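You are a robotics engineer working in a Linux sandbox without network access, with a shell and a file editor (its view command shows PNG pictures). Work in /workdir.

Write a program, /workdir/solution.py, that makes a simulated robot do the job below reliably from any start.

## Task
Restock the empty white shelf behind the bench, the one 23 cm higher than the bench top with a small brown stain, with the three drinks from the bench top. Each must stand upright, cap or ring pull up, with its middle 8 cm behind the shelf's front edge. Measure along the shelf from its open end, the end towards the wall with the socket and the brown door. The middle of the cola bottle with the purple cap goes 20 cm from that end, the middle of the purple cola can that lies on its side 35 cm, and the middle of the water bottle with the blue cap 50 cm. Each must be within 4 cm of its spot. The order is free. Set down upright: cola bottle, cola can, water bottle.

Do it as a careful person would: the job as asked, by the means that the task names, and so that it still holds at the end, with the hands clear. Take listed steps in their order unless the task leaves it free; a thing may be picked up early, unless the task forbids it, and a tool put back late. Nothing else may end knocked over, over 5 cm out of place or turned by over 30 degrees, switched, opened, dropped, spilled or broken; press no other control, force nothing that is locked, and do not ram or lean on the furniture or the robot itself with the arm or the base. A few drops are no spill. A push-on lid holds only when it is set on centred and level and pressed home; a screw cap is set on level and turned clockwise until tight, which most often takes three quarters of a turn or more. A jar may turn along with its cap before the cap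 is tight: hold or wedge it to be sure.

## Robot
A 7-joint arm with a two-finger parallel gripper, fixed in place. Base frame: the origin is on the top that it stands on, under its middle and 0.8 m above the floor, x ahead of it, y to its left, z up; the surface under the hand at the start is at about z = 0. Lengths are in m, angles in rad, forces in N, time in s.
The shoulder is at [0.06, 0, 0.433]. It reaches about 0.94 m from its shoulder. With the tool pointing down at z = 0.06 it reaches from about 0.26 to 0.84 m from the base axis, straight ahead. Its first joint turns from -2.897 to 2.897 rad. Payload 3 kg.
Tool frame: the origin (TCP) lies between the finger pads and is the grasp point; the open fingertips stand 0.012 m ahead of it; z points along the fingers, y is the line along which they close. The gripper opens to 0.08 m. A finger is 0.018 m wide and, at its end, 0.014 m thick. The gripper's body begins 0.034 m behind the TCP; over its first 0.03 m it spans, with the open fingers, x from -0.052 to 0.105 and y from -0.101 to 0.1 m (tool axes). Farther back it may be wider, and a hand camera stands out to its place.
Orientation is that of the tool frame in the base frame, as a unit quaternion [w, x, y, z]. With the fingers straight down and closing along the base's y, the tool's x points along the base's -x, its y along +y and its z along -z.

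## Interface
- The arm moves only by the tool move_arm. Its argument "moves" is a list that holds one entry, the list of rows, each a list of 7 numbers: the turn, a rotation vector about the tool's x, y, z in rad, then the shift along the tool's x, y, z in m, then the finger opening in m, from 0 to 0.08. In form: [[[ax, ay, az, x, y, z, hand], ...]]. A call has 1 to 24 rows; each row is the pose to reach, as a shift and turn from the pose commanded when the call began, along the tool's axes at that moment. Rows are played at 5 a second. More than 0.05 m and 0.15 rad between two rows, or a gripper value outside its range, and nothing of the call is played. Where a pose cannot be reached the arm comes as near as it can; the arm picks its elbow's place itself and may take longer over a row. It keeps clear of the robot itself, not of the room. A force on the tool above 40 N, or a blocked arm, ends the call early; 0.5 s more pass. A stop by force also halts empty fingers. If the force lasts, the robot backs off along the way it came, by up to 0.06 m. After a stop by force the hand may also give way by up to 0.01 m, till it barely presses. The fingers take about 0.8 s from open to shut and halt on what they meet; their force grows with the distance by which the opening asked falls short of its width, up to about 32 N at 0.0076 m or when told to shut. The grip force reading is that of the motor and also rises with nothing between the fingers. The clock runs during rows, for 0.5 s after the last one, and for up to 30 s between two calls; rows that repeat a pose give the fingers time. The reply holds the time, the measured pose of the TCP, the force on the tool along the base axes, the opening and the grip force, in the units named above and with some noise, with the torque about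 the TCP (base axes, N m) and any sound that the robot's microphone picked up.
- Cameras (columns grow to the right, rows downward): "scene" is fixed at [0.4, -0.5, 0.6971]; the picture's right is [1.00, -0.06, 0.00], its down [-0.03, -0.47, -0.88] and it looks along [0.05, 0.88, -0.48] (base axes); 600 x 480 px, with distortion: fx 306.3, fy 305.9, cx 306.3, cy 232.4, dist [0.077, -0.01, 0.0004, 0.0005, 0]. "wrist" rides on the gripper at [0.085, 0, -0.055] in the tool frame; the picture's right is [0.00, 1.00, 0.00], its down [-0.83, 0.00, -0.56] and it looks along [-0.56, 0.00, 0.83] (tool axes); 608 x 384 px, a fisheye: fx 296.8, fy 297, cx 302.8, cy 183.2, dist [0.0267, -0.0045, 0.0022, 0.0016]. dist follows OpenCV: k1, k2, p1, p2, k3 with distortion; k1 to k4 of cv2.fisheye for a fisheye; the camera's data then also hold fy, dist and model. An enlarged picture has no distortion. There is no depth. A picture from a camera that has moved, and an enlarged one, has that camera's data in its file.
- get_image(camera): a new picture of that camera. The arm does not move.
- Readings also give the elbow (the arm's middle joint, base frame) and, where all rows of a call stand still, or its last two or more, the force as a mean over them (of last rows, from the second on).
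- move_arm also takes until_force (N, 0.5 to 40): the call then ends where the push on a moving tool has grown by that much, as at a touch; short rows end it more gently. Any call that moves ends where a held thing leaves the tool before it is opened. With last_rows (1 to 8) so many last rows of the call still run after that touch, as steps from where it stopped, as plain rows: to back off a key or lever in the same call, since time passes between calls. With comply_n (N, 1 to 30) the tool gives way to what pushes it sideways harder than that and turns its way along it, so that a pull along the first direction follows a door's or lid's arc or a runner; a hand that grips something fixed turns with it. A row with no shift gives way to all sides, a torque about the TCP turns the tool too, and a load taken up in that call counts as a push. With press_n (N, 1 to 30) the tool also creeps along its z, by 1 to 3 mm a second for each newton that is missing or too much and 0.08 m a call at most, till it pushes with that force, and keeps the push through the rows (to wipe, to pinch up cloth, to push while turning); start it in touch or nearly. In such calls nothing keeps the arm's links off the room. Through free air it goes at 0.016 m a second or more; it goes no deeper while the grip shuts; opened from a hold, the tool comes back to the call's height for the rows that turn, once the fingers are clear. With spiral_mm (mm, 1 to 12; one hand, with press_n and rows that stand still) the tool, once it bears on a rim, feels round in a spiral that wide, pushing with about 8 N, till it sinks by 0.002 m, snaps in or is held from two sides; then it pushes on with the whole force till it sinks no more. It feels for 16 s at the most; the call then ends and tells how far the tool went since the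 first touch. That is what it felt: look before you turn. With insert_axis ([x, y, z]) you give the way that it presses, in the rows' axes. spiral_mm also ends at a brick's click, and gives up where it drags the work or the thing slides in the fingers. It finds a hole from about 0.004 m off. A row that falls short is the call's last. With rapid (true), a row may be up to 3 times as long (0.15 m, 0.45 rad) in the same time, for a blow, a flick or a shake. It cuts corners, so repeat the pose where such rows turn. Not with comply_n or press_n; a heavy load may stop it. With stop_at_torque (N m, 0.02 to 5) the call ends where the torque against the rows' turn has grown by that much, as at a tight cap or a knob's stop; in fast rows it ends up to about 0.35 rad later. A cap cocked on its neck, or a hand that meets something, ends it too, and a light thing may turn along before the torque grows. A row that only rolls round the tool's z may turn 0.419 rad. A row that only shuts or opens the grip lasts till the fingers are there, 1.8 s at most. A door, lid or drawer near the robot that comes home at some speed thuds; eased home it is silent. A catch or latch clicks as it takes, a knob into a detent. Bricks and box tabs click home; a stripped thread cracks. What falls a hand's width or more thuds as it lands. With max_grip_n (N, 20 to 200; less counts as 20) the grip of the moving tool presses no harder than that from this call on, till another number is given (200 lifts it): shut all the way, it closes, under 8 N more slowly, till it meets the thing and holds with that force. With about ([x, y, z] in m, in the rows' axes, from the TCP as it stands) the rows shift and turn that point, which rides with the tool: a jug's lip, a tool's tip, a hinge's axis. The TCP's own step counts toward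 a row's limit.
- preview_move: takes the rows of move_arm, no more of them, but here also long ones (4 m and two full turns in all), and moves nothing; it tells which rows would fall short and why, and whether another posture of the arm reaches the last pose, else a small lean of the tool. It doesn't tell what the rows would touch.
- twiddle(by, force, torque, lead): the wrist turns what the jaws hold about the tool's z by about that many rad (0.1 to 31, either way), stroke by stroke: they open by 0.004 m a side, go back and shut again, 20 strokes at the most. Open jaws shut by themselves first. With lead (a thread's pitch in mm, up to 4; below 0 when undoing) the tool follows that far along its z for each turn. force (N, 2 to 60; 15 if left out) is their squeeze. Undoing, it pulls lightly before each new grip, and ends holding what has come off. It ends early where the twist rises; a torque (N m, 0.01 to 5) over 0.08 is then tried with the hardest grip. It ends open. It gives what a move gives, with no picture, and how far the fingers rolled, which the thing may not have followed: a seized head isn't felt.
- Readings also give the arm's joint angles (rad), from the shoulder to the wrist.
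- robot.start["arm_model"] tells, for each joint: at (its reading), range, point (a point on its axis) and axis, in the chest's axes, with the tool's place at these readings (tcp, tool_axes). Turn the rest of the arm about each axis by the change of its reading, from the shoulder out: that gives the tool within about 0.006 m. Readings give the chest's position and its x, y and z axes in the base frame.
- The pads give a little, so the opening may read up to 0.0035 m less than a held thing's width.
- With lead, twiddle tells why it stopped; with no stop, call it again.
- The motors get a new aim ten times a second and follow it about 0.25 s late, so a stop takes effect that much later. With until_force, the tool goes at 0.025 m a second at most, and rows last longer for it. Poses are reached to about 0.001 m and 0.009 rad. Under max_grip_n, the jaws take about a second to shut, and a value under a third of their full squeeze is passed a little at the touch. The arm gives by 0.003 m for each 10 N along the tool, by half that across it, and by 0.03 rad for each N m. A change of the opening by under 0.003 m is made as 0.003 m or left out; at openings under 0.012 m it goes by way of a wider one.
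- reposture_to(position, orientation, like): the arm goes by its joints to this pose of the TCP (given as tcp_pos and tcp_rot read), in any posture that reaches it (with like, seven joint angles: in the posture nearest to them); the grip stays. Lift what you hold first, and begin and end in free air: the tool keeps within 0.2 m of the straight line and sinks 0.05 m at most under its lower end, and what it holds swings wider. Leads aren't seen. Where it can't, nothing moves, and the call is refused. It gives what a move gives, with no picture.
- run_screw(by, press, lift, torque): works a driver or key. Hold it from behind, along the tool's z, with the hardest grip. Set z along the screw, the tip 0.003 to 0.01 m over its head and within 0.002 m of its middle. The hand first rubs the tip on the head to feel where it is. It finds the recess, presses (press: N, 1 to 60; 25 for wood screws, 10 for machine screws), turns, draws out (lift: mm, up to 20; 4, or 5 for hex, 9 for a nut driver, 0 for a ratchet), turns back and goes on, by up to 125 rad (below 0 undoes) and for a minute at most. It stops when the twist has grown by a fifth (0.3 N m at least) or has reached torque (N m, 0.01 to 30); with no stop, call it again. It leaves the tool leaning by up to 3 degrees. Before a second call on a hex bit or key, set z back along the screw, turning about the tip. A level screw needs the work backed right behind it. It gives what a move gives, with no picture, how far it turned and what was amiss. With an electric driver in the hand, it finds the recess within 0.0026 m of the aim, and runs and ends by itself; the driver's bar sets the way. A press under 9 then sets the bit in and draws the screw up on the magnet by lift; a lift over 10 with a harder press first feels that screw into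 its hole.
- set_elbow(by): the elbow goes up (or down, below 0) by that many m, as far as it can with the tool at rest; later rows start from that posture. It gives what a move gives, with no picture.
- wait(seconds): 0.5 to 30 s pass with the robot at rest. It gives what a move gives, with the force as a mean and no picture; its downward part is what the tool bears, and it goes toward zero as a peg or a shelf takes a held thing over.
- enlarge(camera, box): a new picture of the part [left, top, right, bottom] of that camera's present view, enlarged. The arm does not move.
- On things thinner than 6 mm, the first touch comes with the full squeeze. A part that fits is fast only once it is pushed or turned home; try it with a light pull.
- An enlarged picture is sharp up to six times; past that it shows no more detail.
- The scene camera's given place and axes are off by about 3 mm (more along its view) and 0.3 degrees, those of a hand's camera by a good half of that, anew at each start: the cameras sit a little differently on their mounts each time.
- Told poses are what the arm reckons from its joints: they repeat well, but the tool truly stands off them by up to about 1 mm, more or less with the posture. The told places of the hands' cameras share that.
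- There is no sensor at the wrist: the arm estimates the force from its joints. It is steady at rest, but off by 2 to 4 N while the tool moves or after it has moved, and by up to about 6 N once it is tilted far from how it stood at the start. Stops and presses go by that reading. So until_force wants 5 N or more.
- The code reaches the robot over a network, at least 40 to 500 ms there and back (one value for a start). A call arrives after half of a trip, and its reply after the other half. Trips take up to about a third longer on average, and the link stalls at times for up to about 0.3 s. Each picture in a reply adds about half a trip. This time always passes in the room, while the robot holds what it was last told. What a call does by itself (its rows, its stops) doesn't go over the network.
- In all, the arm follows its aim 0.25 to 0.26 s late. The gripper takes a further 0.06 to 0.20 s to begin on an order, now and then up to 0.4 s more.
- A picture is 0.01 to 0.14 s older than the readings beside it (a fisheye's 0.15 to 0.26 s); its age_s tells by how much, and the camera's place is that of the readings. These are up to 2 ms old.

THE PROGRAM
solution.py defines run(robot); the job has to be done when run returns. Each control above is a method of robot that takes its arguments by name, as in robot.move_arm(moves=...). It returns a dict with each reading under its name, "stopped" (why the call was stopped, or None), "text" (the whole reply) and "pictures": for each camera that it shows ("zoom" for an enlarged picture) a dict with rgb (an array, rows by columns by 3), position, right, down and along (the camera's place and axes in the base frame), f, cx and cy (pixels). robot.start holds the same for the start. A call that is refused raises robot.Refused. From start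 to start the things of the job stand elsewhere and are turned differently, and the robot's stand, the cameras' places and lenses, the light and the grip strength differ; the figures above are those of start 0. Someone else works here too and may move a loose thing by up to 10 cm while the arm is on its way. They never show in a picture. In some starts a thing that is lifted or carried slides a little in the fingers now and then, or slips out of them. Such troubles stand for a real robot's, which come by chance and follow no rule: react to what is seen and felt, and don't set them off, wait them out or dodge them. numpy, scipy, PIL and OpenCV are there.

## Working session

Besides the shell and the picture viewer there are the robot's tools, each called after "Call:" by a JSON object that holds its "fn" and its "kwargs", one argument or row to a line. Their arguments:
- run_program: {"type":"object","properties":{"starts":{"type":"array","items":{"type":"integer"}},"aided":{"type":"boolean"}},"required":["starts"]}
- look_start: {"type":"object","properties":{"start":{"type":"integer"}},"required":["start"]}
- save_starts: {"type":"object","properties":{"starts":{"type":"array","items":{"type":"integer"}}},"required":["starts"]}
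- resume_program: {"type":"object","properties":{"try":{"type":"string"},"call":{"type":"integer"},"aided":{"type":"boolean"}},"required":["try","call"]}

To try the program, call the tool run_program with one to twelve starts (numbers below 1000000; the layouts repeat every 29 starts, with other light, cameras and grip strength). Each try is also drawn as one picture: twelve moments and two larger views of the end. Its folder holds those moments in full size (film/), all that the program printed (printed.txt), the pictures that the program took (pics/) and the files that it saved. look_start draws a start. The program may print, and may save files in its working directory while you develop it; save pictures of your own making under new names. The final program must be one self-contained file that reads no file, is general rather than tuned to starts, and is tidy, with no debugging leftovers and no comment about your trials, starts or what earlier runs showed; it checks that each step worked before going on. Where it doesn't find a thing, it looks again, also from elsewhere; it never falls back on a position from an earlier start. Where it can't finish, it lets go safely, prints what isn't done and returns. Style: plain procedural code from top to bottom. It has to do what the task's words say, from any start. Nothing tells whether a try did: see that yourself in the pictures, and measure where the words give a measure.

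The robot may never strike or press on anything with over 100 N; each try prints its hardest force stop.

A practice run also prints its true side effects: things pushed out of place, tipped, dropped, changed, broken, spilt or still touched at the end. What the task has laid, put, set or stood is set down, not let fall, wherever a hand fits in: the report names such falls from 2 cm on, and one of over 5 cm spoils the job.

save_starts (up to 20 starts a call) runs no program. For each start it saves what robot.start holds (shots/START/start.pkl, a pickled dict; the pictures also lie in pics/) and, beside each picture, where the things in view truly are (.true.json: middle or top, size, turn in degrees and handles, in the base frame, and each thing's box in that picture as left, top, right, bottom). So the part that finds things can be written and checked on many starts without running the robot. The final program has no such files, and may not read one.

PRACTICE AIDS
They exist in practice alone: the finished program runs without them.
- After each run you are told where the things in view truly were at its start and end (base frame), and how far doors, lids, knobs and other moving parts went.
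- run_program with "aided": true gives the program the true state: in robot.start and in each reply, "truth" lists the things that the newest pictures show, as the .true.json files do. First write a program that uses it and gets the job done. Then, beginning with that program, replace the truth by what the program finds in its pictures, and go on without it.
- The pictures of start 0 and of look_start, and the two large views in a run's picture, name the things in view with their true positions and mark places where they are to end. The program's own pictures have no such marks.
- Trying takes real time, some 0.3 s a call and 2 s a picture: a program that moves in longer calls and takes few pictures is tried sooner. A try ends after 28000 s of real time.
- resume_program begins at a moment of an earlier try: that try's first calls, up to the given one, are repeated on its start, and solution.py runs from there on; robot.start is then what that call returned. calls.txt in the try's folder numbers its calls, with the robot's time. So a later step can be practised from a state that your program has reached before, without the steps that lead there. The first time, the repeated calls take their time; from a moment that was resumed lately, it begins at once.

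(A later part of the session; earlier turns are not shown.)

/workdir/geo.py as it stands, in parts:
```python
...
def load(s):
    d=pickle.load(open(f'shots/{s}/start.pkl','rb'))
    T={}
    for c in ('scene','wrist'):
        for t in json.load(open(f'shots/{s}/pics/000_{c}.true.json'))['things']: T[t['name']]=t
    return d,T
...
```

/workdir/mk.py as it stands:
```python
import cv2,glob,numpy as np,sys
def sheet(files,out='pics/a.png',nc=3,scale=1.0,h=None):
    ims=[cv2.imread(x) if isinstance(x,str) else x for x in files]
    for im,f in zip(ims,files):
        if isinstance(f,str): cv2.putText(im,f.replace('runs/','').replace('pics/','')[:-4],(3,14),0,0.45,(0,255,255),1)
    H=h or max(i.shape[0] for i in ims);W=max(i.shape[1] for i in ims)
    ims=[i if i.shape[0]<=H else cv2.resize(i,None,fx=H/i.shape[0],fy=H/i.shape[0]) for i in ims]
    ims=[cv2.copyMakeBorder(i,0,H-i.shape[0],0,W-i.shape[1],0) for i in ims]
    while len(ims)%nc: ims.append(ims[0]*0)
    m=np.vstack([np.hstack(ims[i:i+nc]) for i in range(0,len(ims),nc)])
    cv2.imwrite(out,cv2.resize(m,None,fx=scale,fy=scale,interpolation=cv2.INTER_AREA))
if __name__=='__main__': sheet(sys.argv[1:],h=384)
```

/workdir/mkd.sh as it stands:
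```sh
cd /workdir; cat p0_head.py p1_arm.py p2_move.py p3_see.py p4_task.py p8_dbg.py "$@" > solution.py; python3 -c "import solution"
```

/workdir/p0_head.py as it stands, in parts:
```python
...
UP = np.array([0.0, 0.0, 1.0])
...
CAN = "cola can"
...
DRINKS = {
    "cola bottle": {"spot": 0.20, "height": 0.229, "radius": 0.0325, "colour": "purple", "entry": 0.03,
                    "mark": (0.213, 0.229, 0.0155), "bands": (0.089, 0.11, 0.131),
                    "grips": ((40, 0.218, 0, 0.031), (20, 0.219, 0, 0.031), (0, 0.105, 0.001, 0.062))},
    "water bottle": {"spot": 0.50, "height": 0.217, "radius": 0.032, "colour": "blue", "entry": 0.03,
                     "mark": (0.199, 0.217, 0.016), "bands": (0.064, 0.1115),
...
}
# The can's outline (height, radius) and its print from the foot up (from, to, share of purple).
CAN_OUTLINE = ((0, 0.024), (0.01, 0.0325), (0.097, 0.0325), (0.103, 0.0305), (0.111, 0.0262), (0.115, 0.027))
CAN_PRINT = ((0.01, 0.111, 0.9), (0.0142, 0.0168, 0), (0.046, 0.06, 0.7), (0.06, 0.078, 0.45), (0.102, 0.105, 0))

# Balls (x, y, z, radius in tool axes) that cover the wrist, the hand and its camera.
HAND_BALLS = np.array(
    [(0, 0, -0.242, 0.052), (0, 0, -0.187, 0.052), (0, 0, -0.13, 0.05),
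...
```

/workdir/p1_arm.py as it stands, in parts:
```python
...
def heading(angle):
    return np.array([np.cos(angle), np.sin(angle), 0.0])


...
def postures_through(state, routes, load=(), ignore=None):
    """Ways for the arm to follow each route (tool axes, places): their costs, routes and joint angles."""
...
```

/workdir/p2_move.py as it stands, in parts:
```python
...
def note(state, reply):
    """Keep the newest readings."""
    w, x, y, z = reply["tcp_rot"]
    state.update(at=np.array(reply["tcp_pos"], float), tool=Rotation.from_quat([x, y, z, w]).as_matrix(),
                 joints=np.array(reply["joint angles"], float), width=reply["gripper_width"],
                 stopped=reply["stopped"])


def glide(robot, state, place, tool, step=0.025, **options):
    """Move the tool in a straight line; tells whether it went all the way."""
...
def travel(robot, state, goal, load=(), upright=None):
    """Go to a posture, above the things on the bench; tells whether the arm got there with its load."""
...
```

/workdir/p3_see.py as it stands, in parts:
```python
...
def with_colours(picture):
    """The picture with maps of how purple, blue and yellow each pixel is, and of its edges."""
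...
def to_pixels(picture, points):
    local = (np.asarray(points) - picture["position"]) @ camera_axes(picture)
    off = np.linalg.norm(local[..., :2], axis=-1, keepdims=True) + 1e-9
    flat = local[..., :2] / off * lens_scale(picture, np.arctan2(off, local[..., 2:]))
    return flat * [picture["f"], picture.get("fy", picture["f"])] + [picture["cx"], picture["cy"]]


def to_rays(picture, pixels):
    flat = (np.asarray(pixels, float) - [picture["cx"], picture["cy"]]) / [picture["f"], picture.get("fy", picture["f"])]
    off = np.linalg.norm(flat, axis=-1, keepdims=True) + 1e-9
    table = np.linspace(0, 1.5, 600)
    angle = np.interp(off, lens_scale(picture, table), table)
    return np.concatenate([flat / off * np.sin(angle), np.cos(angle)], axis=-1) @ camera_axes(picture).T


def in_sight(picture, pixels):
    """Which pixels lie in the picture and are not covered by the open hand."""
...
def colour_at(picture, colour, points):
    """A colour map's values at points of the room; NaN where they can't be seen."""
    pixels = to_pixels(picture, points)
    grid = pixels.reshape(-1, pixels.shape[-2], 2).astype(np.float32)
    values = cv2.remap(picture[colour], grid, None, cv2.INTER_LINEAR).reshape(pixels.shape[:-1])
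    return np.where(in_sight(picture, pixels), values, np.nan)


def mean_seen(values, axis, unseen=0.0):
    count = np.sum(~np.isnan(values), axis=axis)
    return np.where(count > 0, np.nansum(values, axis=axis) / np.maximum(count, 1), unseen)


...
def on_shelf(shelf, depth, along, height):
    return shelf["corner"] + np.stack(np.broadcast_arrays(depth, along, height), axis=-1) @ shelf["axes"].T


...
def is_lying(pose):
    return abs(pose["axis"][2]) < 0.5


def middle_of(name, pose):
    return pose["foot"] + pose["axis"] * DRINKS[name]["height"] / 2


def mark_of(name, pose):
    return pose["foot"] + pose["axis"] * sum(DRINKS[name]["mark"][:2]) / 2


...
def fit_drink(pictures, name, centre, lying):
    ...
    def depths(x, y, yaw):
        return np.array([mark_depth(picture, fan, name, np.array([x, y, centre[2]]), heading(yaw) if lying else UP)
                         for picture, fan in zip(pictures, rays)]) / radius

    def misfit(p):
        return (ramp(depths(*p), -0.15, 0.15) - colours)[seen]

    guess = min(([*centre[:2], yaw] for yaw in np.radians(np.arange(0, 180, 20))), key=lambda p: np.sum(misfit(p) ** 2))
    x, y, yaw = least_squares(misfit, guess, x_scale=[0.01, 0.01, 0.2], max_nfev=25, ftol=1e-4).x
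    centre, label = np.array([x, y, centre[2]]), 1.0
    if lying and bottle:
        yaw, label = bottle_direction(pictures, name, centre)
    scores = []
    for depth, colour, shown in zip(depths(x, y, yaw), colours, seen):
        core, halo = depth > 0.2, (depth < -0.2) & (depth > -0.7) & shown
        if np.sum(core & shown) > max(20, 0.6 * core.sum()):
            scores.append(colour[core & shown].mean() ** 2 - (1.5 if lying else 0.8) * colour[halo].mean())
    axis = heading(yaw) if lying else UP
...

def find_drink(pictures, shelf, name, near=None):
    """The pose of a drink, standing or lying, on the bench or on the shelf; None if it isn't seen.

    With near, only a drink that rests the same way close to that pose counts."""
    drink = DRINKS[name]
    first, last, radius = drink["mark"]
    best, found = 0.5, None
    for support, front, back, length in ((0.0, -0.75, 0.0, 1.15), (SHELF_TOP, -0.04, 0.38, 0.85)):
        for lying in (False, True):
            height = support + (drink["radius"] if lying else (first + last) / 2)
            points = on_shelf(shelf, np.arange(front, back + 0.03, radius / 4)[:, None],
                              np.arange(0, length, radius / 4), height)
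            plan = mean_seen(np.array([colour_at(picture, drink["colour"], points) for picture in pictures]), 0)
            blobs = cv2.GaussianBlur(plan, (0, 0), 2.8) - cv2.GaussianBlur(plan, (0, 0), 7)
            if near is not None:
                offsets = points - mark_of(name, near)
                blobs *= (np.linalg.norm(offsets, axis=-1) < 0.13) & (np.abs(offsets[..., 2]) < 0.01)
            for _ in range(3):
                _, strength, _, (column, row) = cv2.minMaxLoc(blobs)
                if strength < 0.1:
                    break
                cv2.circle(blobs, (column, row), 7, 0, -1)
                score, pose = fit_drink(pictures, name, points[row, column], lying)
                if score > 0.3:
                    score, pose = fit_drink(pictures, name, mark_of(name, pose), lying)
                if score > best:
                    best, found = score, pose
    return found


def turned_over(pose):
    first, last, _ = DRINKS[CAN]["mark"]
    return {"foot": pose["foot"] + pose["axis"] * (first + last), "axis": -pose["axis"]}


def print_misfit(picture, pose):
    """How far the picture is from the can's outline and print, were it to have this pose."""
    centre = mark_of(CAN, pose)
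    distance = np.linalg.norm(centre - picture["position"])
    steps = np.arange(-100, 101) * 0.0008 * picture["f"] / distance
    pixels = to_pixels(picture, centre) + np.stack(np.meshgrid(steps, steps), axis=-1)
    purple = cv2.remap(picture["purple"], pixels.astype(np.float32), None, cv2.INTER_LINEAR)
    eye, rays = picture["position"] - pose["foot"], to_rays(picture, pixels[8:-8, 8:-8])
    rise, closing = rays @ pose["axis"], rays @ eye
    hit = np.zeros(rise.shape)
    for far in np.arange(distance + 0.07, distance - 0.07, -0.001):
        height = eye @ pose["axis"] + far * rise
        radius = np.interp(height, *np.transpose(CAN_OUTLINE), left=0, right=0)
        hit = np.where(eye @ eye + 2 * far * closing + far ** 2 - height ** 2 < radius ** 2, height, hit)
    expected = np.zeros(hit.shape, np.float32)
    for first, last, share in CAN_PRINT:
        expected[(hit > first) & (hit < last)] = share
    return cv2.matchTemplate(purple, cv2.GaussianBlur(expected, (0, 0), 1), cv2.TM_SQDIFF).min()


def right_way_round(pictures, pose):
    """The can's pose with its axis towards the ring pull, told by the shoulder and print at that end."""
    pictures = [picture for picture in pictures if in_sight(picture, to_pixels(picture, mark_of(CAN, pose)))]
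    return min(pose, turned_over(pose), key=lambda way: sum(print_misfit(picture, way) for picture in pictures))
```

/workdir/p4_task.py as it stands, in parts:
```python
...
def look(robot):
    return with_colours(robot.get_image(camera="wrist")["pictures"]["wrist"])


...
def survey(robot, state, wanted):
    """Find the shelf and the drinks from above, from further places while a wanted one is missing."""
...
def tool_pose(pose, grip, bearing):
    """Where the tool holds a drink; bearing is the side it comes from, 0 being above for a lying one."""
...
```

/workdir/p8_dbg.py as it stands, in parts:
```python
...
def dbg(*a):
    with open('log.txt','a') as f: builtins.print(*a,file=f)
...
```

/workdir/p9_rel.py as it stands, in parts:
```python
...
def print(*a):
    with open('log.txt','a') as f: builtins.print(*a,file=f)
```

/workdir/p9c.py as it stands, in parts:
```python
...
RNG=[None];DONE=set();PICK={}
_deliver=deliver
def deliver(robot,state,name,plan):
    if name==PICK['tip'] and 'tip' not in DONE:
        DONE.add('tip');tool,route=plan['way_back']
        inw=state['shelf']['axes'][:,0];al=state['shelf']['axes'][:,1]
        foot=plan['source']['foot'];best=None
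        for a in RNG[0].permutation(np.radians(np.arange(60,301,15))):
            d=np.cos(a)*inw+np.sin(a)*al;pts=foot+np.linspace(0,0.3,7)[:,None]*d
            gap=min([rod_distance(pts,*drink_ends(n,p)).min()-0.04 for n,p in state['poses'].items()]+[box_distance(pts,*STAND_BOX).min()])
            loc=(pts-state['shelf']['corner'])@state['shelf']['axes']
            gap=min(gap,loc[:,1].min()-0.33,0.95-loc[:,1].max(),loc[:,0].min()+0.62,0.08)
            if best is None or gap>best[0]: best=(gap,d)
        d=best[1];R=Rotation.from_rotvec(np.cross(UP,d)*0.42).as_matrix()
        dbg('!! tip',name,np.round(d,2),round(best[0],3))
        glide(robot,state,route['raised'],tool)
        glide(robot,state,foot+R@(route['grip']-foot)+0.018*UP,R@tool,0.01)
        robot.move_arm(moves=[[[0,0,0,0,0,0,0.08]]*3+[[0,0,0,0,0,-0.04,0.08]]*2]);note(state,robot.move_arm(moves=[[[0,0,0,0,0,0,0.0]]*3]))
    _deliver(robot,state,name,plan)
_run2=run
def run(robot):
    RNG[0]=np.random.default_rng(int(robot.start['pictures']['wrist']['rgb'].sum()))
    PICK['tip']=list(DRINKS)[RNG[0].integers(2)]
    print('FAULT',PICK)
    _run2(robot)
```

Call:
{"fn": "run_program", "kwargs": {
  "starts": [330,331,332],
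  "aided": true
}}

```text
start 330: the program ran to its end; ended at 334 s after 232 calls; force stops 0; side effects: none; picture: runs/020_start330/film.png
truly, at the start (base frame, m): cola bottle middle [0.453, 0.151, 0.113], turned -129.0 degrees; bench rack drinks shelf top [0.812, 0.33, 0.23], turned 0.0 degrees; cola can middle [0.355, 0.557, 0.033], turned 0.0 degrees; water bottle middle [0.491, 0.339, 0.107], turned -144.0 degrees; spray bottle trigger middle [0.535, -0.203, 0.225], turned to -0.0 degrees (shut 0.0, open 20.0); bottle cap middle [0.453, 0.151, 0.221], turned -129.0 degrees; spray bottle middle [0.535, -0.24, 0.135], turned -90.0 degrees
truly, at the end (base frame, m): cola bottle middle [0.699, -0.069, 0.343], turned -104.0 degrees; bench rack drinks shelf top [0.812, 0.33, 0.23], turned 0.0 degrees; cola can middle [0.334, 0.555, 0.033], turned 0.0 degrees; water bottle middle [0.701, 0.232, 0.337], turned -154.0 degrees; ring pull middle [0.333, 0.612, 0.034], turned to -0.0 degrees (shut 0.0, open 100.0)
truly, parts that move: spray bottle trigger turns from 0 (shut) to 20 (open) degrees: -0 at the start, -0 to -0 on the way, -0 at the end; kitchen scale tare button slides from 0 (shut) to 2 (open) mm: -0 at the start, -0 to -0 on the way, -0 at the end; ink pad lid turns from 0 (shut) to 180 (open) degrees: 180 at the start, 180 to 180 on the way, 180 at the end; ring pull turns from 0 (shut) to 100 (open) degrees: -0 at the start, -0 to -0 on the way, -0 at the end

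start 331: the program ran to its end; ended at 333 s after 233 calls; force stops 0; side effects: none; picture: runs/020_start331/film.png
truly, at the start (base frame, m): cola bottle middle [0.388, 0.166, 0.113], turned -161.0 degrees; bench rack drinks shelf top [0.812, 0.33, 0.23], turned 0.0 degrees; cola can middle [0.355, 0.557, 0.033], turned 0.0 degrees; water bottle middle [0.511, 0.269, 0.107], turned -134.0 degrees; spray bottle trigger middle [0.535, -0.203, 0.225], turned to -0.0 degrees (shut 0.0, open 20.0); bottle cap middle [0.388, 0.166, 0.221], turned -161.0 degrees
truly, at the end (base frame, m): cola bottle middle [0.698, -0.074, 0.343], turned -126.0 degrees; bench rack drinks shelf top [0.812, 0.33, 0.23], turned 0.0 degrees; cola can middle [0.344, 0.557, 0.033], turned 0.0 degrees; water bottle middle [0.7, 0.227, 0.337], turned -140.0 degrees; ring pull middle [0.344, 0.613, 0.034], turned to -0.0 degrees (shut 0.0, open 100.0)
truly, parts that move: spray bottle trigger turns from 0 (shut) to 20 (open) degrees: -0 at the start, -0 to -0 on the way, -0 at the end; kitchen scale tare button slides from 0 (shut) to 2 (open) mm: -0 at the start, -0 to -0 on the way, -0 at the end; ink pad lid turns from 0 (shut) to 180 (open) degrees: 180 at the start, 180 to 180 on the way, 180 at the end; ring pull turns from 0 (shut) to 100 (open) degrees: -0 at the start, -0 to -0 on the way, -0 at the end

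start 332: the program ran to its end; ended at 355 s after 234 calls; force stops 0; side effects: none; picture: runs/020_start332/film.png
truly, at the start (base frame, m): cola bottle middle [0.57, 0.288, 0.113], turned 27.0 degrees; bench rack drinks shelf top [0.812, 0.28, 0.23], turned 0.0 degrees; cola can middle [0.355, 0.507, 0.033], turned 0.0 degrees; water bottle middle [0.268, 0.337, 0.107], turned 64.0 degrees; bottle cap middle [0.57, 0.288, 0.221], turned 27.0 degrees; lid middle [0.268, 0.337, 0.21], turned 64.0 degrees
truly, at the end (base frame, m): cola bottle middle [0.695, -0.114, 0.343], turned 12.0 degrees; bench rack drinks shelf top [0.812, 0.28, 0.23], turned 0.0 degrees; cola can middle [0.369, 0.507, 0.033], turned -3.0 degrees; water bottle middle [0.692, 0.185, 0.337], turned 70.0 degrees; ring pull middle [0.373, 0.564, 0.034], turned to -0.0 degrees (shut 0.0, open 100.0)
truly, parts that move: spray bottle trigger turns from 0 (shut) to 20 (open) degrees: -0 at the start, -0 to -0 on the way, -0 at the end; ring pull turns from 0 (shut) to 100 (open) degrees: -0 at the start, -0 to -0 on the way, -0 at the end
```

```bash
cd /workdir && cat > t14.py <<'E'
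import pickle,glob,sys,re,numpy as np
exec(''.join(open(f).read() for f in 'p0_head.py p1_arm.py p2_move.py p3_see.py p4_task.py'.split()))
def cases(pat):
    for d in sorted(glob.glob(pat)):
        for f in sorted(glob.glob(d+'/s*zoom.pkl'),key=lambda f:int(re.search(r'/s(\d+)_',f)[1])):
            D=pickle.load(open(f,'rb'));p=D['poses'][CAN]
            if is_lying(p): true=D['shelf']['axes'][:,1]
            else: true=UP
            yield d,f,D,(p if p['axis']@true>0 else turned_over(p))
if __name__=='__main__':
    last=None
    for d,f,D,p in cases(sys.argv[1]):
        if d!=last: print('\n',d,end=' ');last=d
        P=with_colours(D['pic']);print(f"{print_misfit(P,turned_over(p))/print_misfit(P,p):.2f}{'+' if D['tool'][:,0]@p['axis']>0 else '-'}",end=' ')
E
python3 t14.py 'runs/020_*'; python3 - <<'E'
from t14 import *
from mk import sheet
ims=[cv2.resize(np.ascontiguousarray(D['pic']['rgb'][...,::-1]),(180,180),interpolation=cv2.INTER_AREA) for d,f,D,p in cases('runs/020_start330')]
sheet(ims[0::2]+ims[1::2],nc=7)
E
```

```text
 runs/020_start330 1.65- 1.65+ 1.08- 1.28+ 0.82- 1.08+ 1.02- 1.11+ 1.18- 1.30+ 1.20- 1.43+ 1.50- 1.63+ 
 runs/020_start331 1.55- 1.59+ 0.95- 1.07+ 0.85- 0.99+ 1.08- 1.16+ 1.15- 1.17+ 1.41- 1.43+ 1.56- 1.57+ 
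 runs/020_start332 1.64- 1.57+ 1.13- 1.16+ 0.81- 0.96+ 0.98- 1.00+ 1.17- 1.26+ 1.32- 1.49+ 1.57- 1.67+ 
```

View /workdir/pics/a.png

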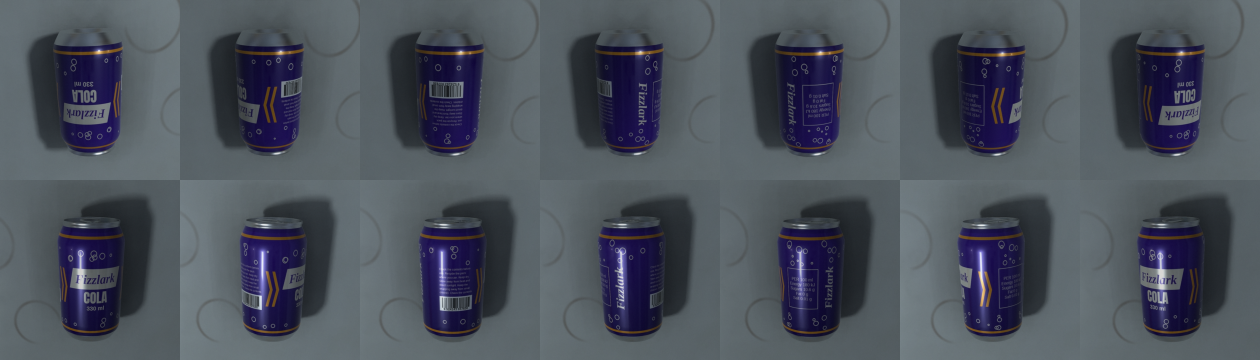

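```bash
cd /workdir && cat > t15.py <<'E'
from t14 import *
import t14
from mk import sheet
def prep(picture, pose):
    centre = mark_of(CAN, pose)
    distance = np.linalg.norm(centre - picture["position"])
    steps = np.arange(-100, 101) * 0.0008 * picture["f"] / distance
    pixels = to_pixels(picture, centre) + np.stack(np.meshgrid(steps, steps), axis=-1)
    purple = cv2.remap(picture["purple"], pixels.astype(np.float32), None, cv2.INTER_LINEAR)
    eye, rays = picture["position"] - pose["foot"], to_rays(picture, pixels[8:-8, 8:-8])
    rise, closing = rays @ pose["axis"], rays @ eye
    hit = np.zeros(rise.shape)
    for far in np.arange(distance + 0.07, distance - 0.07, -0.0005):
        height = eye @ pose["axis"] + far * rise
        radius = np.interp(height, *np.transpose(CAN_OUTLINE), left=0, right=0)
        hit = np.where(eye @ eye + 2 * far * closing + far ** 2 - height ** 2 < radius ** 2, height, hit)
    return purple,hit
def mis(purple,hit,PRINT,lo=0.028,hi=0.096,show=False):
    e=np.zeros(hit.shape,np.float32)
    for a,b,s in PRINT: e[(hit>a)&(hit<b)]=s
    e=cv2.GaussianBlur(e,(0,0),1);m=((hit<lo)|(hit>hi)).astype(np.float32)
    r=cv2.matchTemplate(purple,e,cv2.TM_SQDIFF,mask=m)
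    if show:
        i,j=np.unravel_index(r.argmin(),r.shape);q=purple[i:i+185,j:j+185]
        return (255*np.dstack([q*m,e*m,e*m])).astype(np.uint8)
    return r.min()
if __name__=='__main__':
    C=[]
    for pat in('runs/020_*','runs/019_*','runs/014_*','runs/012_*'):
        for d,f,D,p in cases(pat):
            P=with_colours(D['pic']);C.append((d[5:8],bool(is_lying(p)),D['tool'][:,0]@p['axis']>0,prep(P,p),prep(P,turned_over(p))))
    pickle.dump(C,open('can_cases.pkl','wb'))
    PR=((0.01,0.111,1),(0.0142,0.0168,0),(0.102,0.105,0))
    for key in sorted({c[:3] for c in C}):
        r=[mis(*c[4],PR)/mis(*c[3],PR) for c in C if c[:3]==key];print(key,len(r),np.round(np.percentile(r,[0,10,50,100]),2))
    S=[C[4],C[5],[c for c in C if not c[1]][0]]
    sheet([mis(*c[k],PR,show=True) for c in S for k in(3,4)],nc=6,scale=1.15)
E
python3 t15.py
```

```text
('012', False, np.True_) 12 [1.21 1.24 1.39 1.6 ]
('012', True, np.True_) 12 [1.19 1.4  2.3  2.76]
('014', False, np.True_) 8 [1.2  1.2  1.39 1.98]
('014', True, np.True_) 6 [1.9  1.93 2.17 2.48]
('019', False, np.True_) 5 [1.31 1.35 1.45 1.52]
('019', True, np.True_) 5 [1.41 1.51 2.1  2.2 ]
('020', True, np.False_) 21 [1.28 1.44 1.62 2.  ]
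('020', True, np.True_) 21 [1.44 1.49 1.98 2.48]
```

View /workdir/pics/a.png

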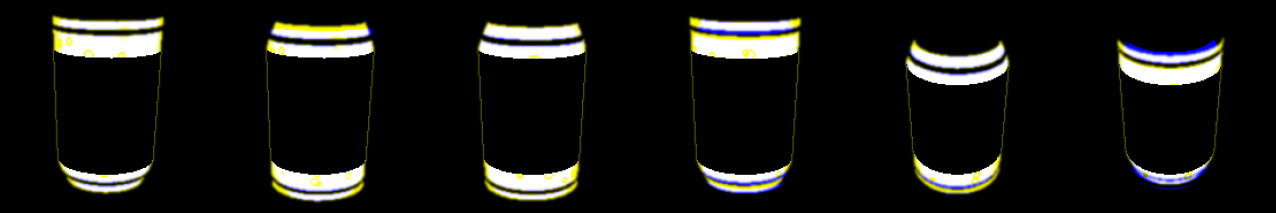

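```bash
cd /workdir && cat > t16.py <<'E'
from t15 import *
import itertools
C=pickle.load(open('can_cases.pkl','rb'))
res=[]
for a,r0,r1,b,(lo,hi) in itertools.product((0.0095,0.0105),(0.0142,0.015),(0.1015,0.1025),(0.111,),((0.028,0.096),(0.023,0.101))):
    PR=((a,b,1),(r0,r0+0.0028,0),(r1,r1+0.003,0))
    r=np.array([mis(*c[4],PR,lo,hi)/mis(*c[3],PR,lo,hi) for c in C]);res.append((np.round(np.percentile(r,[0,10,50]),2).tolist(),a,r0,r1,b,lo))
for x in sorted(res,reverse=True)[:5]: print(x)
S=[]
for d in sorted(glob.glob('runs/012_*')+glob.glob('runs/014_*')+glob.glob('runs/019_*')+glob.glob('runs/015_*')):
    D=[pickle.load(open(f,'rb')) for f in sorted(glob.glob(d+'/s0[1-7]_survey.pkl'))]
    nxt=pickle.load(open(sorted(glob.glob(d+'/s*look.pkl'))[0],'rb'));p=nxt['poses'].get(CAN)
    if p is None: continue
    p=p if p['axis']@nxt['shelf']['axes'][:,1]>0 else turned_over(p)
    P=[with_colours(x['pic']) for x in D];P=[x for x in P if in_sight(x,to_pixels(x,mark_of(CAN,p)))]
    S.append([(prep(x,p),prep(x,turned_over(p))) for x in P])
PR=((0.01,0.111,1),(0.0142,0.0168,0),(0.102,0.105,0))
print('ends',np.round(sorted(sum(mis(*v[1],PR) for v in s)/sum(mis(*v[0],PR) for v in s) for s in S),2))
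print('old',np.round(sorted(sum(mis(*v[1],CAN_PRINT,1) for v in s)/sum(mis(*v[0],CAN_PRINT,1) for v in s) for s in S),2))
E
python3 t16.py
```

```text
([1.25, 1.41, 1.87], 0.0105, 0.0142, 0.1015, 0.111, 0.023)
([1.22, 1.67, 1.97], 0.0105, 0.0142, 0.1025, 0.111, 0.023)
([1.2, 1.35, 1.68], 0.0105, 0.0142, 0.1015, 0.111, 0.028)
([1.19, 1.5, 1.78], 0.0105, 0.0142, 0.1025, 0.111, 0.028)
([1.13, 1.29, 1.56], 0.0105, 0.015, 0.1025, 0.111, 0.023)
ends [1.15 1.23 1.54 1.7  1.71 1.78 1.79 1.82 1.82 1.84 1.94 2.   2.03 2.08
 2.1  2.14 2.17 2.19 2.2  2.24 2.27 2.27 2.31 2.33 2.45 2.45 2.46 2.57]
old [1.06 1.08 1.4  1.44 1.44 1.46 1.5  1.52 1.52 1.53 1.56 1.58 1.6  1.61
 1.61 1.62 1.63 1.64 1.65 1.68 1.68 1.69 1.7  1.71 1.71 1.74 1.75 1.79]
```

```bash
cd /workdir && python3 - <<'E'
s=open('p0_head.py').read()
old=s[s.index("# The can's outline"):s.index("\n# Balls (x")]
new='''# The can's outline (height, radius), the heights at which its purple begins and ends by turns,
# and the part whose print isn't the same all round.
CAN_OUTLINE = ((0, 0.024), (0.01, 0.0325), (0.097, 0.0325), (0.103, 0.0305), (0.111, 0.0262), (0.115, 0.027))
CAN_RINGS = (0.0105, 0.0142, 0.017, 0.102, 0.105, 0.111)
CAN_LOGO = (0.023, 0.101)
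'''
open('p0_head.py','w').write(s.replace(old,new))
s=open('p3_see.py').read()
old=s[s.index("    expected = np.zeros(hit.shape"):s.index("\n\ndef right_way_round")]
new='''    expected = cv2.GaussianBlur((np.searchsorted(CAN_RINGS, hit) % 2).astype(np.float32), (0, 0), 1)
    ends = (np.searchsorted(CAN_LOGO, hit) != 1).astype(np.float32)
    return cv2.matchTemplate(purple, expected, cv2.TM_SQDIFF, mask=ends).min()
'''
s=s.replace(old,new).replace("distance - 0.07, -0.001)","distance - 0.07, -0.0005)")
s=s.replace("How far the picture is from the can's outline and print, were it to have this pose.","How far the picture is from the outline and rings at the can's ends, were it to have this pose.")
s=s.replace("told by the shoulder and print at that end","told by the shoulder and ring at that end")
open('p3_see.py','w').write(s)
s=open('p9c.py').read()
s=s.replace("PICK['tip']=list(DRINKS)[RNG[0].integers(2)]","PICK['tip']='water bottle';PICK['can']=['drop','stand'][RNG[0].integers(2)]")
s=s.replace("    _deliver(robot,state,name,plan)\n_run2","""    if name==CAN and 'can' not in DONE:
        DONE.add('can');tool,route=plan['way_back'];dbg('!! can',PICK['can'])
        if PICK['can']=='drop':
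            R=Rotation.from_rotvec([0,0,RNG[0].uniform(-0.9,0.9)]).as_matrix()@tool@Rotation.from_rotvec(RNG[0].uniform(-0.3,0.3,3)).as_matrix()
            glide(robot,state,route['grip']+0.09*UP,R)
        else:
            foot=on_shelf(state['shelf'],-0.12,0.72,0);out=foot[:2]
            place,R=tool_pose({'foot':foot,'axis':UP},plan['grip'],np.arctan2(out[1],out[0]))
            place=place+0.06*UP;c,i,ch=postures_through(state,[(R,{'a':place+0.17*UP,'b':place})],plan['load'])
            if np.isfinite(c.min()):
                travel(robot,state,ch['a'][np.argmin(c)],plan['load']);glide(robot,state,place-0.02*UP,R)
        robot.move_arm(moves=[[[0,0,0,0,0,0,0.08]]*4+[[0,0,0,0,0,-0.045,0.08]]*2]);note(state,robot.move_arm(moves=[[[0,0,0,0,0,0,0.0]]*3]))
        glide(robot,state,state['at']*[1,1,0]+0.3*UP,state['tool'])
    _deliver(robot,state,name,plan)
_run2""")
open('p9f.py','w').write(s)
E
python3 t14.py 'runs/020_*'; sh mkd.sh p9f.py
```

```text
 runs/020_start330 2.16- 2.27+ 1.92- 2.80+ 2.22- 3.12+ 1.88- 2.33+ 2.08- 2.61+ 1.49- 2.66+ 1.73- 2.70+ 
 runs/020_start331 1.50- 2.01+ 2.05- 1.95+ 2.04- 2.18+ 1.77- 1.79+ 1.92- 1.79+ 1.92- 2.11+ 1.52- 1.97+ 
 runs/020_start332 1.98- 1.77+ 1.67- 1.76+ 1.76- 2.57+ 2.12- 1.91+ 1.78- 2.53+ 1.69- 2.84+ 1.93- 2.73+ 
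```

Call:
{"fn": "run_program", "kwargs": {
  "starts": [339,342,344,361,343],
  "aided": true
}}

```text
start 339: the program ran to its end; ended at 300 s after 216 calls; force stops 0; side effects: water tipped; picture: runs/021_start339/film.png
truly, at the start (base frame, m): cola bottle middle [0.292, 0.158, 0.113], turned -177.0 degrees; bench rack drinks shelf top [0.812, 0.33, 0.23], turned 0.0 degrees; cola can middle [0.355, 0.557, 0.033], turned 0.0 degrees; water bottle middle [0.291, 0.436, 0.107], turned -67.0 degrees; spray bottle trigger middle [0.535, -0.203, 0.225], turned to -0.0 degrees (shut 0.0, open 20.0); bottle cap middle [0.292, 0.158, 0.221], turned -177.0 degrees
truly, at the end (base frame, m): cola bottle middle [0.699, -0.071, 0.343], turned -122.0 degrees; bench rack drinks shelf top [0.812, 0.33, 0.23], turned 0.0 degrees; cola can middle [0.701, 0.08, 0.288], turned -85.0 degrees; water bottle middle [-0.048, 0.216, 0.032], turned -156.0 degrees; ring pull middle [0.701, 0.08, 0.344], turned to -0.0 degrees (shut 0.0, open 100.0); bottle cap middle [0.699, -0.071, 0.451], turned -122.0 degrees
truly, parts that move: spray bottle trigger turns from 0 (shut) to 20 (open) degrees: -0 at the start, -0 to -0 on the way, -0 at the end; kitchen scale tare button slides from 0 (shut) to 2 (open) mm: -0 at the start, -0 to -0 on the way, -0 at the end; ink pad lid turns from 0 (shut) to 180 (open) degrees: 180 at the start, 180 to 180 on the way, 180 at the end; ring pull turns from 0 (shut) to 100 (open) degrees: -0 at the start, -0 to -0 on the way, -0 at the end
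FAULT {'tip': 'water bottle', 'can': 'drop'}
The water bottle slipped out of the fingers.
The cola can slipped out of the fingers.
Not done: the water bottle wasn't found.

start 342: the program ran to its end; ended at 298 s after 212 calls; force stops 0; side effects: water tipped; water was dropped, not set down; picture: runs/021_start342/film.png
truly, at the start (base frame, m): cola bottle middle [0.469, 0.256, 0.113], turned 115.0 degrees; bench rack drinks shelf top [0.812, 0.33, 0.23], turned 0.0 degrees; cola can middle [0.355, 0.557, 0.033], turned 0.0 degrees; water bottle middle [0.31, 0.32, 0.107], turned 145.0 degrees; lid middle [0.31, 0.32, 0.21], turned 145.0 degrees; bottle cap middle [0.469, 0.256, 0.221], turned 115.0 degrees
truly, at the end (base frame, m): cola bottle middle [0.697, -0.071, 0.343], turned 89.0 degrees; bench rack drinks shelf top [0.812, 0.33, 0.23], turned 0.0 degrees; cola can middle [0.698, 0.078, 0.288], turned 19.0 degrees; ring pull middle [0.698, 0.077, 0.344], turned to -0.0 degrees (shut 0.0, open 100.0); bottle cap middle [0.697, -0.071, 0.451], turned 89.0 degrees
truly, parts that move: spray bottle trigger turns from 0 (shut) to 20 (open) degrees: -0 at the start, -0 to -0 on the way, -0 at the end; kitchen scale tare button slides from 0 (shut) to 2 (open) mm: -0 at the start, -0 to -0 on the way, -0 at the end; ring pull turns from 0 (shut) to 100 (open) degrees: -0 at the start, -0 to -0 on the way, -0 at the end
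FAULT {'tip': 'water bottle', 'can': 'drop'}
The water bottle slipped out of the fingers.
The cola can slipped out of the fingers.
Not done: the water bottle wasn't found.

start 344: the program ran to its end; ended at 303 s after 222 calls; force stops 0; side effects: water tipped; water was dropped, not set down; picture: runs/021_start344/film.png
truly, at the start (base frame, m): cola bottle middle [0.257, 0.472, 0.113], turned -69.0 degrees; bench rack drinks shelf top [0.812, 0.33, 0.23], turned 0.0 degrees; cola can middle [0.355, 0.557, 0.033], turned 0.0 degrees; water bottle middle [0.287, 0.31, 0.107], turned -60.0 degrees; lid middle [0.287, 0.31, 0.21], turned -61.0 degrees; bottle cap middle [0.257, 0.472, 0.221], turned -69.0 degrees
truly, at the end (base frame, m): cola bottle middle [0.703, -0.067, 0.343], turned -134.0 degrees; bench rack drinks shelf top [0.812, 0.33, 0.23], turned 0.0 degrees; cola can middle [0.7, 0.079, 0.288], turned -99.0 degrees; water bottle middle [0.213, 0.398, 0.032], turned -146.0 degrees; ring pull middle [0.7, 0.079, 0.344], turned to -0.0 degrees (shut 0.0, open 100.0); bottle cap middle [0.703, -0.067, 0.451], turned -134.0 degrees
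truly, parts that move: spray bottle trigger turns from 0 (shut) to 20 (open) degrees: -0 at the start, -0 to -0 on the way, -0 at the end; kitchen scale tare button slides from 0 (shut) to 2 (open) mm: -0 at the start, -0 to -0 on the way, -0 at the end; ring pull turns from 0 (shut) to 100 (open) degrees: -0 at the start, -0 to -0 on the way, -0 at the end
FAULT {'tip': 'water bottle', 'can': 'stand'}
The water bottle slipped out of the fingers.
The cola can slipped out of the fingers.
Not done: the water bottle wasn't found.

start 361: the program ran to its end; ended at 256 s after 160 calls; force stops 0; side effects: none; picture: runs/021_start361/film.png
truly, at the start (base frame, m): cola bottle middle [0.57, 0.288, 0.113], turned 27.0 degrees; bench rack drinks shelf top [0.812, 0.28, 0.23], turned 0.0 degrees; cola can middle [0.355, 0.507, 0.033], turned 0.0 degrees; water bottle middle [0.268, 0.337, 0.107], turned 64.0 degrees; spray bottle trigger middle [0.535, -0.253, 0.225], turned to -0.0 degrees (shut 0.0, open 20.0)
truly, at the end (base frame, m): cola bottle middle [0.697, -0.118, 0.343], turned 12.0 degrees; bench rack drinks shelf top [0.812, 0.28, 0.23], turned 0.0 degrees; cola can middle [0.699, 0.029, 0.288], turned -96.0 degrees; water bottle middle [0.7, 0.181, 0.337], turned -29.0 degrees; bottle cap middle [0.697, -0.118, 0.451], turned 12.0 degrees; spray bottle trigger middle [0.535, -0.253, 0.225], turned to -0.0 degrees (shut 0.0, open 20.0)
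truly, parts that move: spray bottle trigger turns from 0 (shut) to 20 (open) degrees: -0 at the start, -0 to -0 on the way, -0 at the end; kitchen scale tare button slides from 0 (shut) to 2 (open) mm: -0 at the start, -0 to -0 on the way, -0 at the end; ring pull turns from 0 (shut) to 100 (open) degrees: -0 at the start, -0 to -0 on the way, -0 at the end
FAULT {'tip': 'water bottle', 'can': 'stand'}
The water bottle slipped out of the fingers.
The cola can slipped out of the fingers.
Done: the three drinks stand on their spots.

start 343: the program ran to its end; ended at 275 s after 215 calls; force stops 0; side effects: water tipped; picture: runs/021_start343/film.png
truly, at the start (base frame, m): cola bottle middle [0.385, -0.091, 0.113], turned 172.0 degrees; bench rack drinks shelf top [0.808, -0.341, 0.23], turned -45.0 degrees; cola can middle [0.645, 0.143, 0.033], turned -45.0 degrees; water bottle middle [0.618, -0.044, 0.107], turned -2.0 degrees; bottle cap middle [0.385, -0.091, 0.221], turned 172.0 degrees
truly, at the end (base frame, m): cola bottle middle [0.444, -0.547, 0.343], turned -148.0 degrees; bench rack drinks shelf top [0.808, -0.341, 0.23], turned -45.0 degrees; cola can middle [0.553, -0.45, 0.288], turned -150.0 degrees; water bottle middle [0.246, -0.064, 0.032], turned -15.0 degrees; bottle cap middle [0.444, -0.547, 0.451], turned -148.0 degrees; ring pull middle [0.553, -0.449, 0.344], turned to -0.0 degrees (shut 0.0, open 100.0); spray bottle trigger middle [0.235, -0.522, 0.225], turned to -0.0 degrees (shut 0.0, open 20.0)
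truly, parts that move: kitchen scale tare button slides from 0 (shut) to 2 (open) mm: -0 at the start, -0 to -0 on the way, -0 at the end; spray bottle trigger turns from 0 (shut) to 20 (open) degrees: -0 at the start, -0 to -0 on the way, -0 at the end; ring pull turns from 0 (shut) to 100 (open) degrees: -0 at the start, -0 to -0 on the way, -0 at the end
FAULT {'tip': 'water bottle', 'can': 'stand'}
The water bottle slipped out of the fingers.
The cola can slipped out of the fingers.
Not done: the water bottle wasn't found.
```

```bash
cd /workdir && cat > t17.py <<'E'
import pickle,glob,sys,re,numpy as np
from mk import sheet
exec(''.join(open(f).read() for f in 'p0_head.py p1_arm.py p2_move.py p3_see.py p4_task.py'.split()))
ims=[];n='water bottle'
_f=fit_drink;_b=bottle_direction
def bottle_direction(*a):
    r=_b(*a);B[0]=r[1];return r
B=[0]
def fit_drink(P,n,c,l):
    r=_f(P,n,c,l)
    if r[1] is not None and l and c[2]<0.1: print('  fit',round(r[0],2),'label',round(B[0],2),np.round(mark_of(n,r[1])[:2],3),np.round(r[1]['axis'][:2],2))
    return r
for s in(344,343):
    fs=sorted(glob.glob(f'runs/021_start{s}/s*survey.pkl'),key=lambda f:int(re.search(r'/s(\d+)_',f)[1]))[7:14]
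    D=[pickle.load(open(f,'rb')) for f in fs]
    P=[with_colours(x['pic']) for x in D];T={t['name']:t for x in D for t in x['truth']};c=np.array(T[n]['centre']);print(s,c,T.get('lid',{}).get('centre'))
    find_drink(P,D[0]['shelf'],n)
    g=np.arange(-0.18,0.18,0.0012);pts=c+np.stack(np.broadcast_arrays(g[None],-g[:,None],0*g[None]),-1)
    k=np.argmin([np.linalg.norm(to_pixels(p,c)-[300,150]) for p in P])
    ims.append(cv2.remap(np.ascontiguousarray(P[k]['rgb'][...,::-1]),to_pixels(P[k],pts).astype(np.float32),None,1))
    ims.append(cv2.cvtColor((255*mean_seen(np.array([colour_at(p,'blue',pts) for p in P]),0)).astype(np.uint8),8))
sheet(ims,nc=4)
E
python3 t17.py
```

```text
344 [0.213 0.398 0.032] None
  fit 0.27 label 0.62 [0.15  0.487] [-0.56  0.83]
343 [ 0.246 -0.064  0.032] None
  fit 0.21 label 0.26 [ 0.23  -0.025] [0.19 0.98]
  fit 0.14 label 0.58 [ 0.226 -0.167] [-0.22 -0.97]
```

View /workdir/pics/a.png

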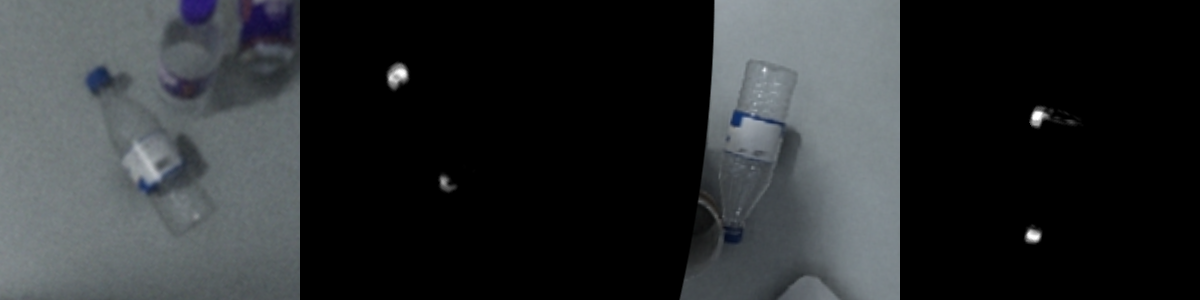

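```bash
cd /workdir && cat > t18.py <<'E'
import pickle,glob,sys,re,numpy as np
from multiprocessing import Pool
exec(''.join(open(f).read() for f in 'p0_head.py p1_arm.py p2_move.py p3_see.py p4_task.py'.split()))
cv2.setNumThreads(1)
_f=fit_drink;_b=bottle_direction;B=[0];OUT=[]
def bottle_direction(*a):
    r=_b(*a);B[0]=r[1];return r[0],1.0
def fit_drink(P,n,c,l):
    r=_f(P,n,c,l)
    if r[1] is not None and l: OUT.append((r[0],B[0],middle_of(n,r[1])))
    return r
def one(d):
    fs=sorted(glob.glob(d+'/s*survey.pkl'),key=lambda f:int(re.search(r'/s(\d+)_',f)[1]));res=[]
    sh=pickle.load(open(sorted(glob.glob(d+'/s*look.pkl'))[0],'rb'))['shelf']
    for k in range(0,min(len(fs)-6,21),7):
        if k==14 and len(fs)>21 and int(re.search(r'/s(\d+)_',fs[20])[1])-int(re.search(r'/s(\d+)_',fs[14])[1])>6: continue
        D=[pickle.load(open(f,'rb')) for f in fs[k:k+7]];P=[with_colours(x['pic']) for x in D]
        T={t['name']:t for x in D for t in x['truth'] or [] if 'centre' in t}
        for n in DRINKS:
            if n==CAN: continue
            OUT.clear();find_drink(P,sh,n)
            for s,b,m in OUT:
                true=n in T and T[n].get('tilt',0)>60 and np.linalg.norm(m-T[n]['centre'])<0.03
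                res.append((bool(true),round(float(s),2),round(float(b),2),n[0],d[5:8]+d[-3:],k))
    return res
if __name__=='__main__':
    ds=sum([sorted(glob.glob(f'runs/{r}_*')) for r in('012','014','015','019','021')],[])
    with Pool(4) as p: R=sum(p.map(one,ds),[])
    pickle.dump(R,open('lying.pkl','wb'))
    print('true',sorted({r[1:4] for r in R if r[0]}))
    F=[r[1:] for r in R if not r[0]];print(len(F))
    front=[f for f in F if f[0]>0.08 and sum(g[0]>f[0] and g[1]>f[1] for g in F)<3];print('false',sorted(set(front)))
E
nproc; time python3 t18.py
```

```text
2
true [(0.14, 0.58, 'w'), (0.15, 0.22, 'c'), (0.24, 0.22, 'c'), (0.27, 0.54, 'w'), (0.27, 0.62, 'w'), (0.3, 0.57, 'w'), (0.31, 0.58, 'w'), (0.36, 0.34, 'c'), (0.37, 0.34, 'c'), (0.41, 0.53, 'w'), (0.47, 0.36, 'c'), (0.65, 0.49, 'c'), (0.66, 0.49, 'w'), (0.67, 0.6, 'w'), (0.69, 0.68, 'w'), (0.71, 0.41, 'c'), (0.71, 0.68, 'w'), (0.73, 0.47, 'c'), (0.8, 0.5, 'c'), (0.81, 0.5, 'c'), (0.82, 0.51, 'c'), (0.85, 0.26, 'w'), (0.85, 0.29, 'w'), (0.86, 0.26, 'w')]
567
false [(0.13, 0.39, 'c', '014310', 7), (0.16, 0.39, 'w', '012203', 0), (0.18, 0.41, 'w', '012203', 0), (0.31, 0.37, 'w', '014310', 0), (0.32, 0.37, 'w', '014310', 0), (0.32, 0.38, 'w', '014310', 7), (0.36, 0.34, 'c', '012210', 7), (0.37, 0.33, 'c', '012210', 7), (0.51, 0.28, 'c', '014310', 14), (0.51, 0.34, 'c', '019326', 14), (0.52, 0.25, 'c', '014311', 7), (0.52, 0.28, 'c', '014310', 14), (0.53, 0.31, 'c', '012205', 7), (0.66, 0.06, 'w', '012205', 7), (0.67, 0.06, 'w', '012205', 7), (0.68, 0.06, 'w', '012205', 7)]
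real	1m46.703s
user	3m30.168s
sys	0m0.737s
```

```bash
cd /workdir && python3 - <<'E'
import pickle
R=pickle.load(open('lying.pkl','rb'))
f=lambda r:round(0.45*r[1]+0.8*r[2],2)
print('true',sorted({f(r) for r in R if r[0]}));print('false',sorted([(f(r),)+r[1:] for r in R if not r[0] and r[1]==r[1]])[-5:])
s=open('p3_see.py').read()
old=s[s.index("    centre, label = np.array([x, y, centre[2]]), 1.0"):s.index("def find_drink")]
new='''    centre, scores = np.array([x, y, centre[2]]), []
    for depth, colour, shown in zip(depths(x, y, yaw), colours, seen):
        core, halo = depth > 0.2, (depth < -0.2) & (depth > -0.7) & shown
        if np.sum(core & shown) > max(20, 0.6 * core.sum()) and halo.any():
            scores.append(colour[core & shown].mean() ** 2 - (1.5 if lying else 0.8) * colour[halo].mean())
    scores = sorted(scores)[len(scores) // 3:]
    score = sum(scores) / (len(scores) + 0.15)
    if lying and bottle and score > 0.1:
        yaw, support = bottle_direction(pictures, name, centre)
        score = 0.45 * score + 0.8 * support
    axis = heading(yaw) if lying else UP
    return score, {"foot": centre - axis * (first + last) / 2, "axis": axis}


'''
open('p3_see.py','w').write(s.replace(old,new))
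E
python3 t12.py 'runs/0[12][19]_*' 2>&1 | grep -E ' [SL]'; sh mkd.sh p9f.py
```

```text
true [0.24, 0.28, 0.43, 0.44, 0.5, 0.53, 0.55, 0.59, 0.6, 0.61, 0.62, 0.65, 0.68, 0.69, 0.7, 0.76, 0.78, 0.85, 0.86]
false [(0.46, 0.52, 0.28, 'c', '014310', 14), (0.49, 0.53, 0.31, 'c', '012205', 7), (0.49, 0.53, 0.31, 'c', '012205', 7), (0.5, 0.51, 0.34, 'c', '019326', 14), (0.5, 0.51, 0.34, 'c', '019326', 14)]
runs/019_start324 S3 L5 L4
runs/019_start326 S4 L4 L3
runs/019_start327 S3 L3 L5
runs/021_start339 SNone SNone SNone
runs/021_start342 S7 S5 S6
runs/021_start343 S6 SNone S4
runs/021_start344 S9 S10 SNone
runs/021_start361 S2 L1 L1
```

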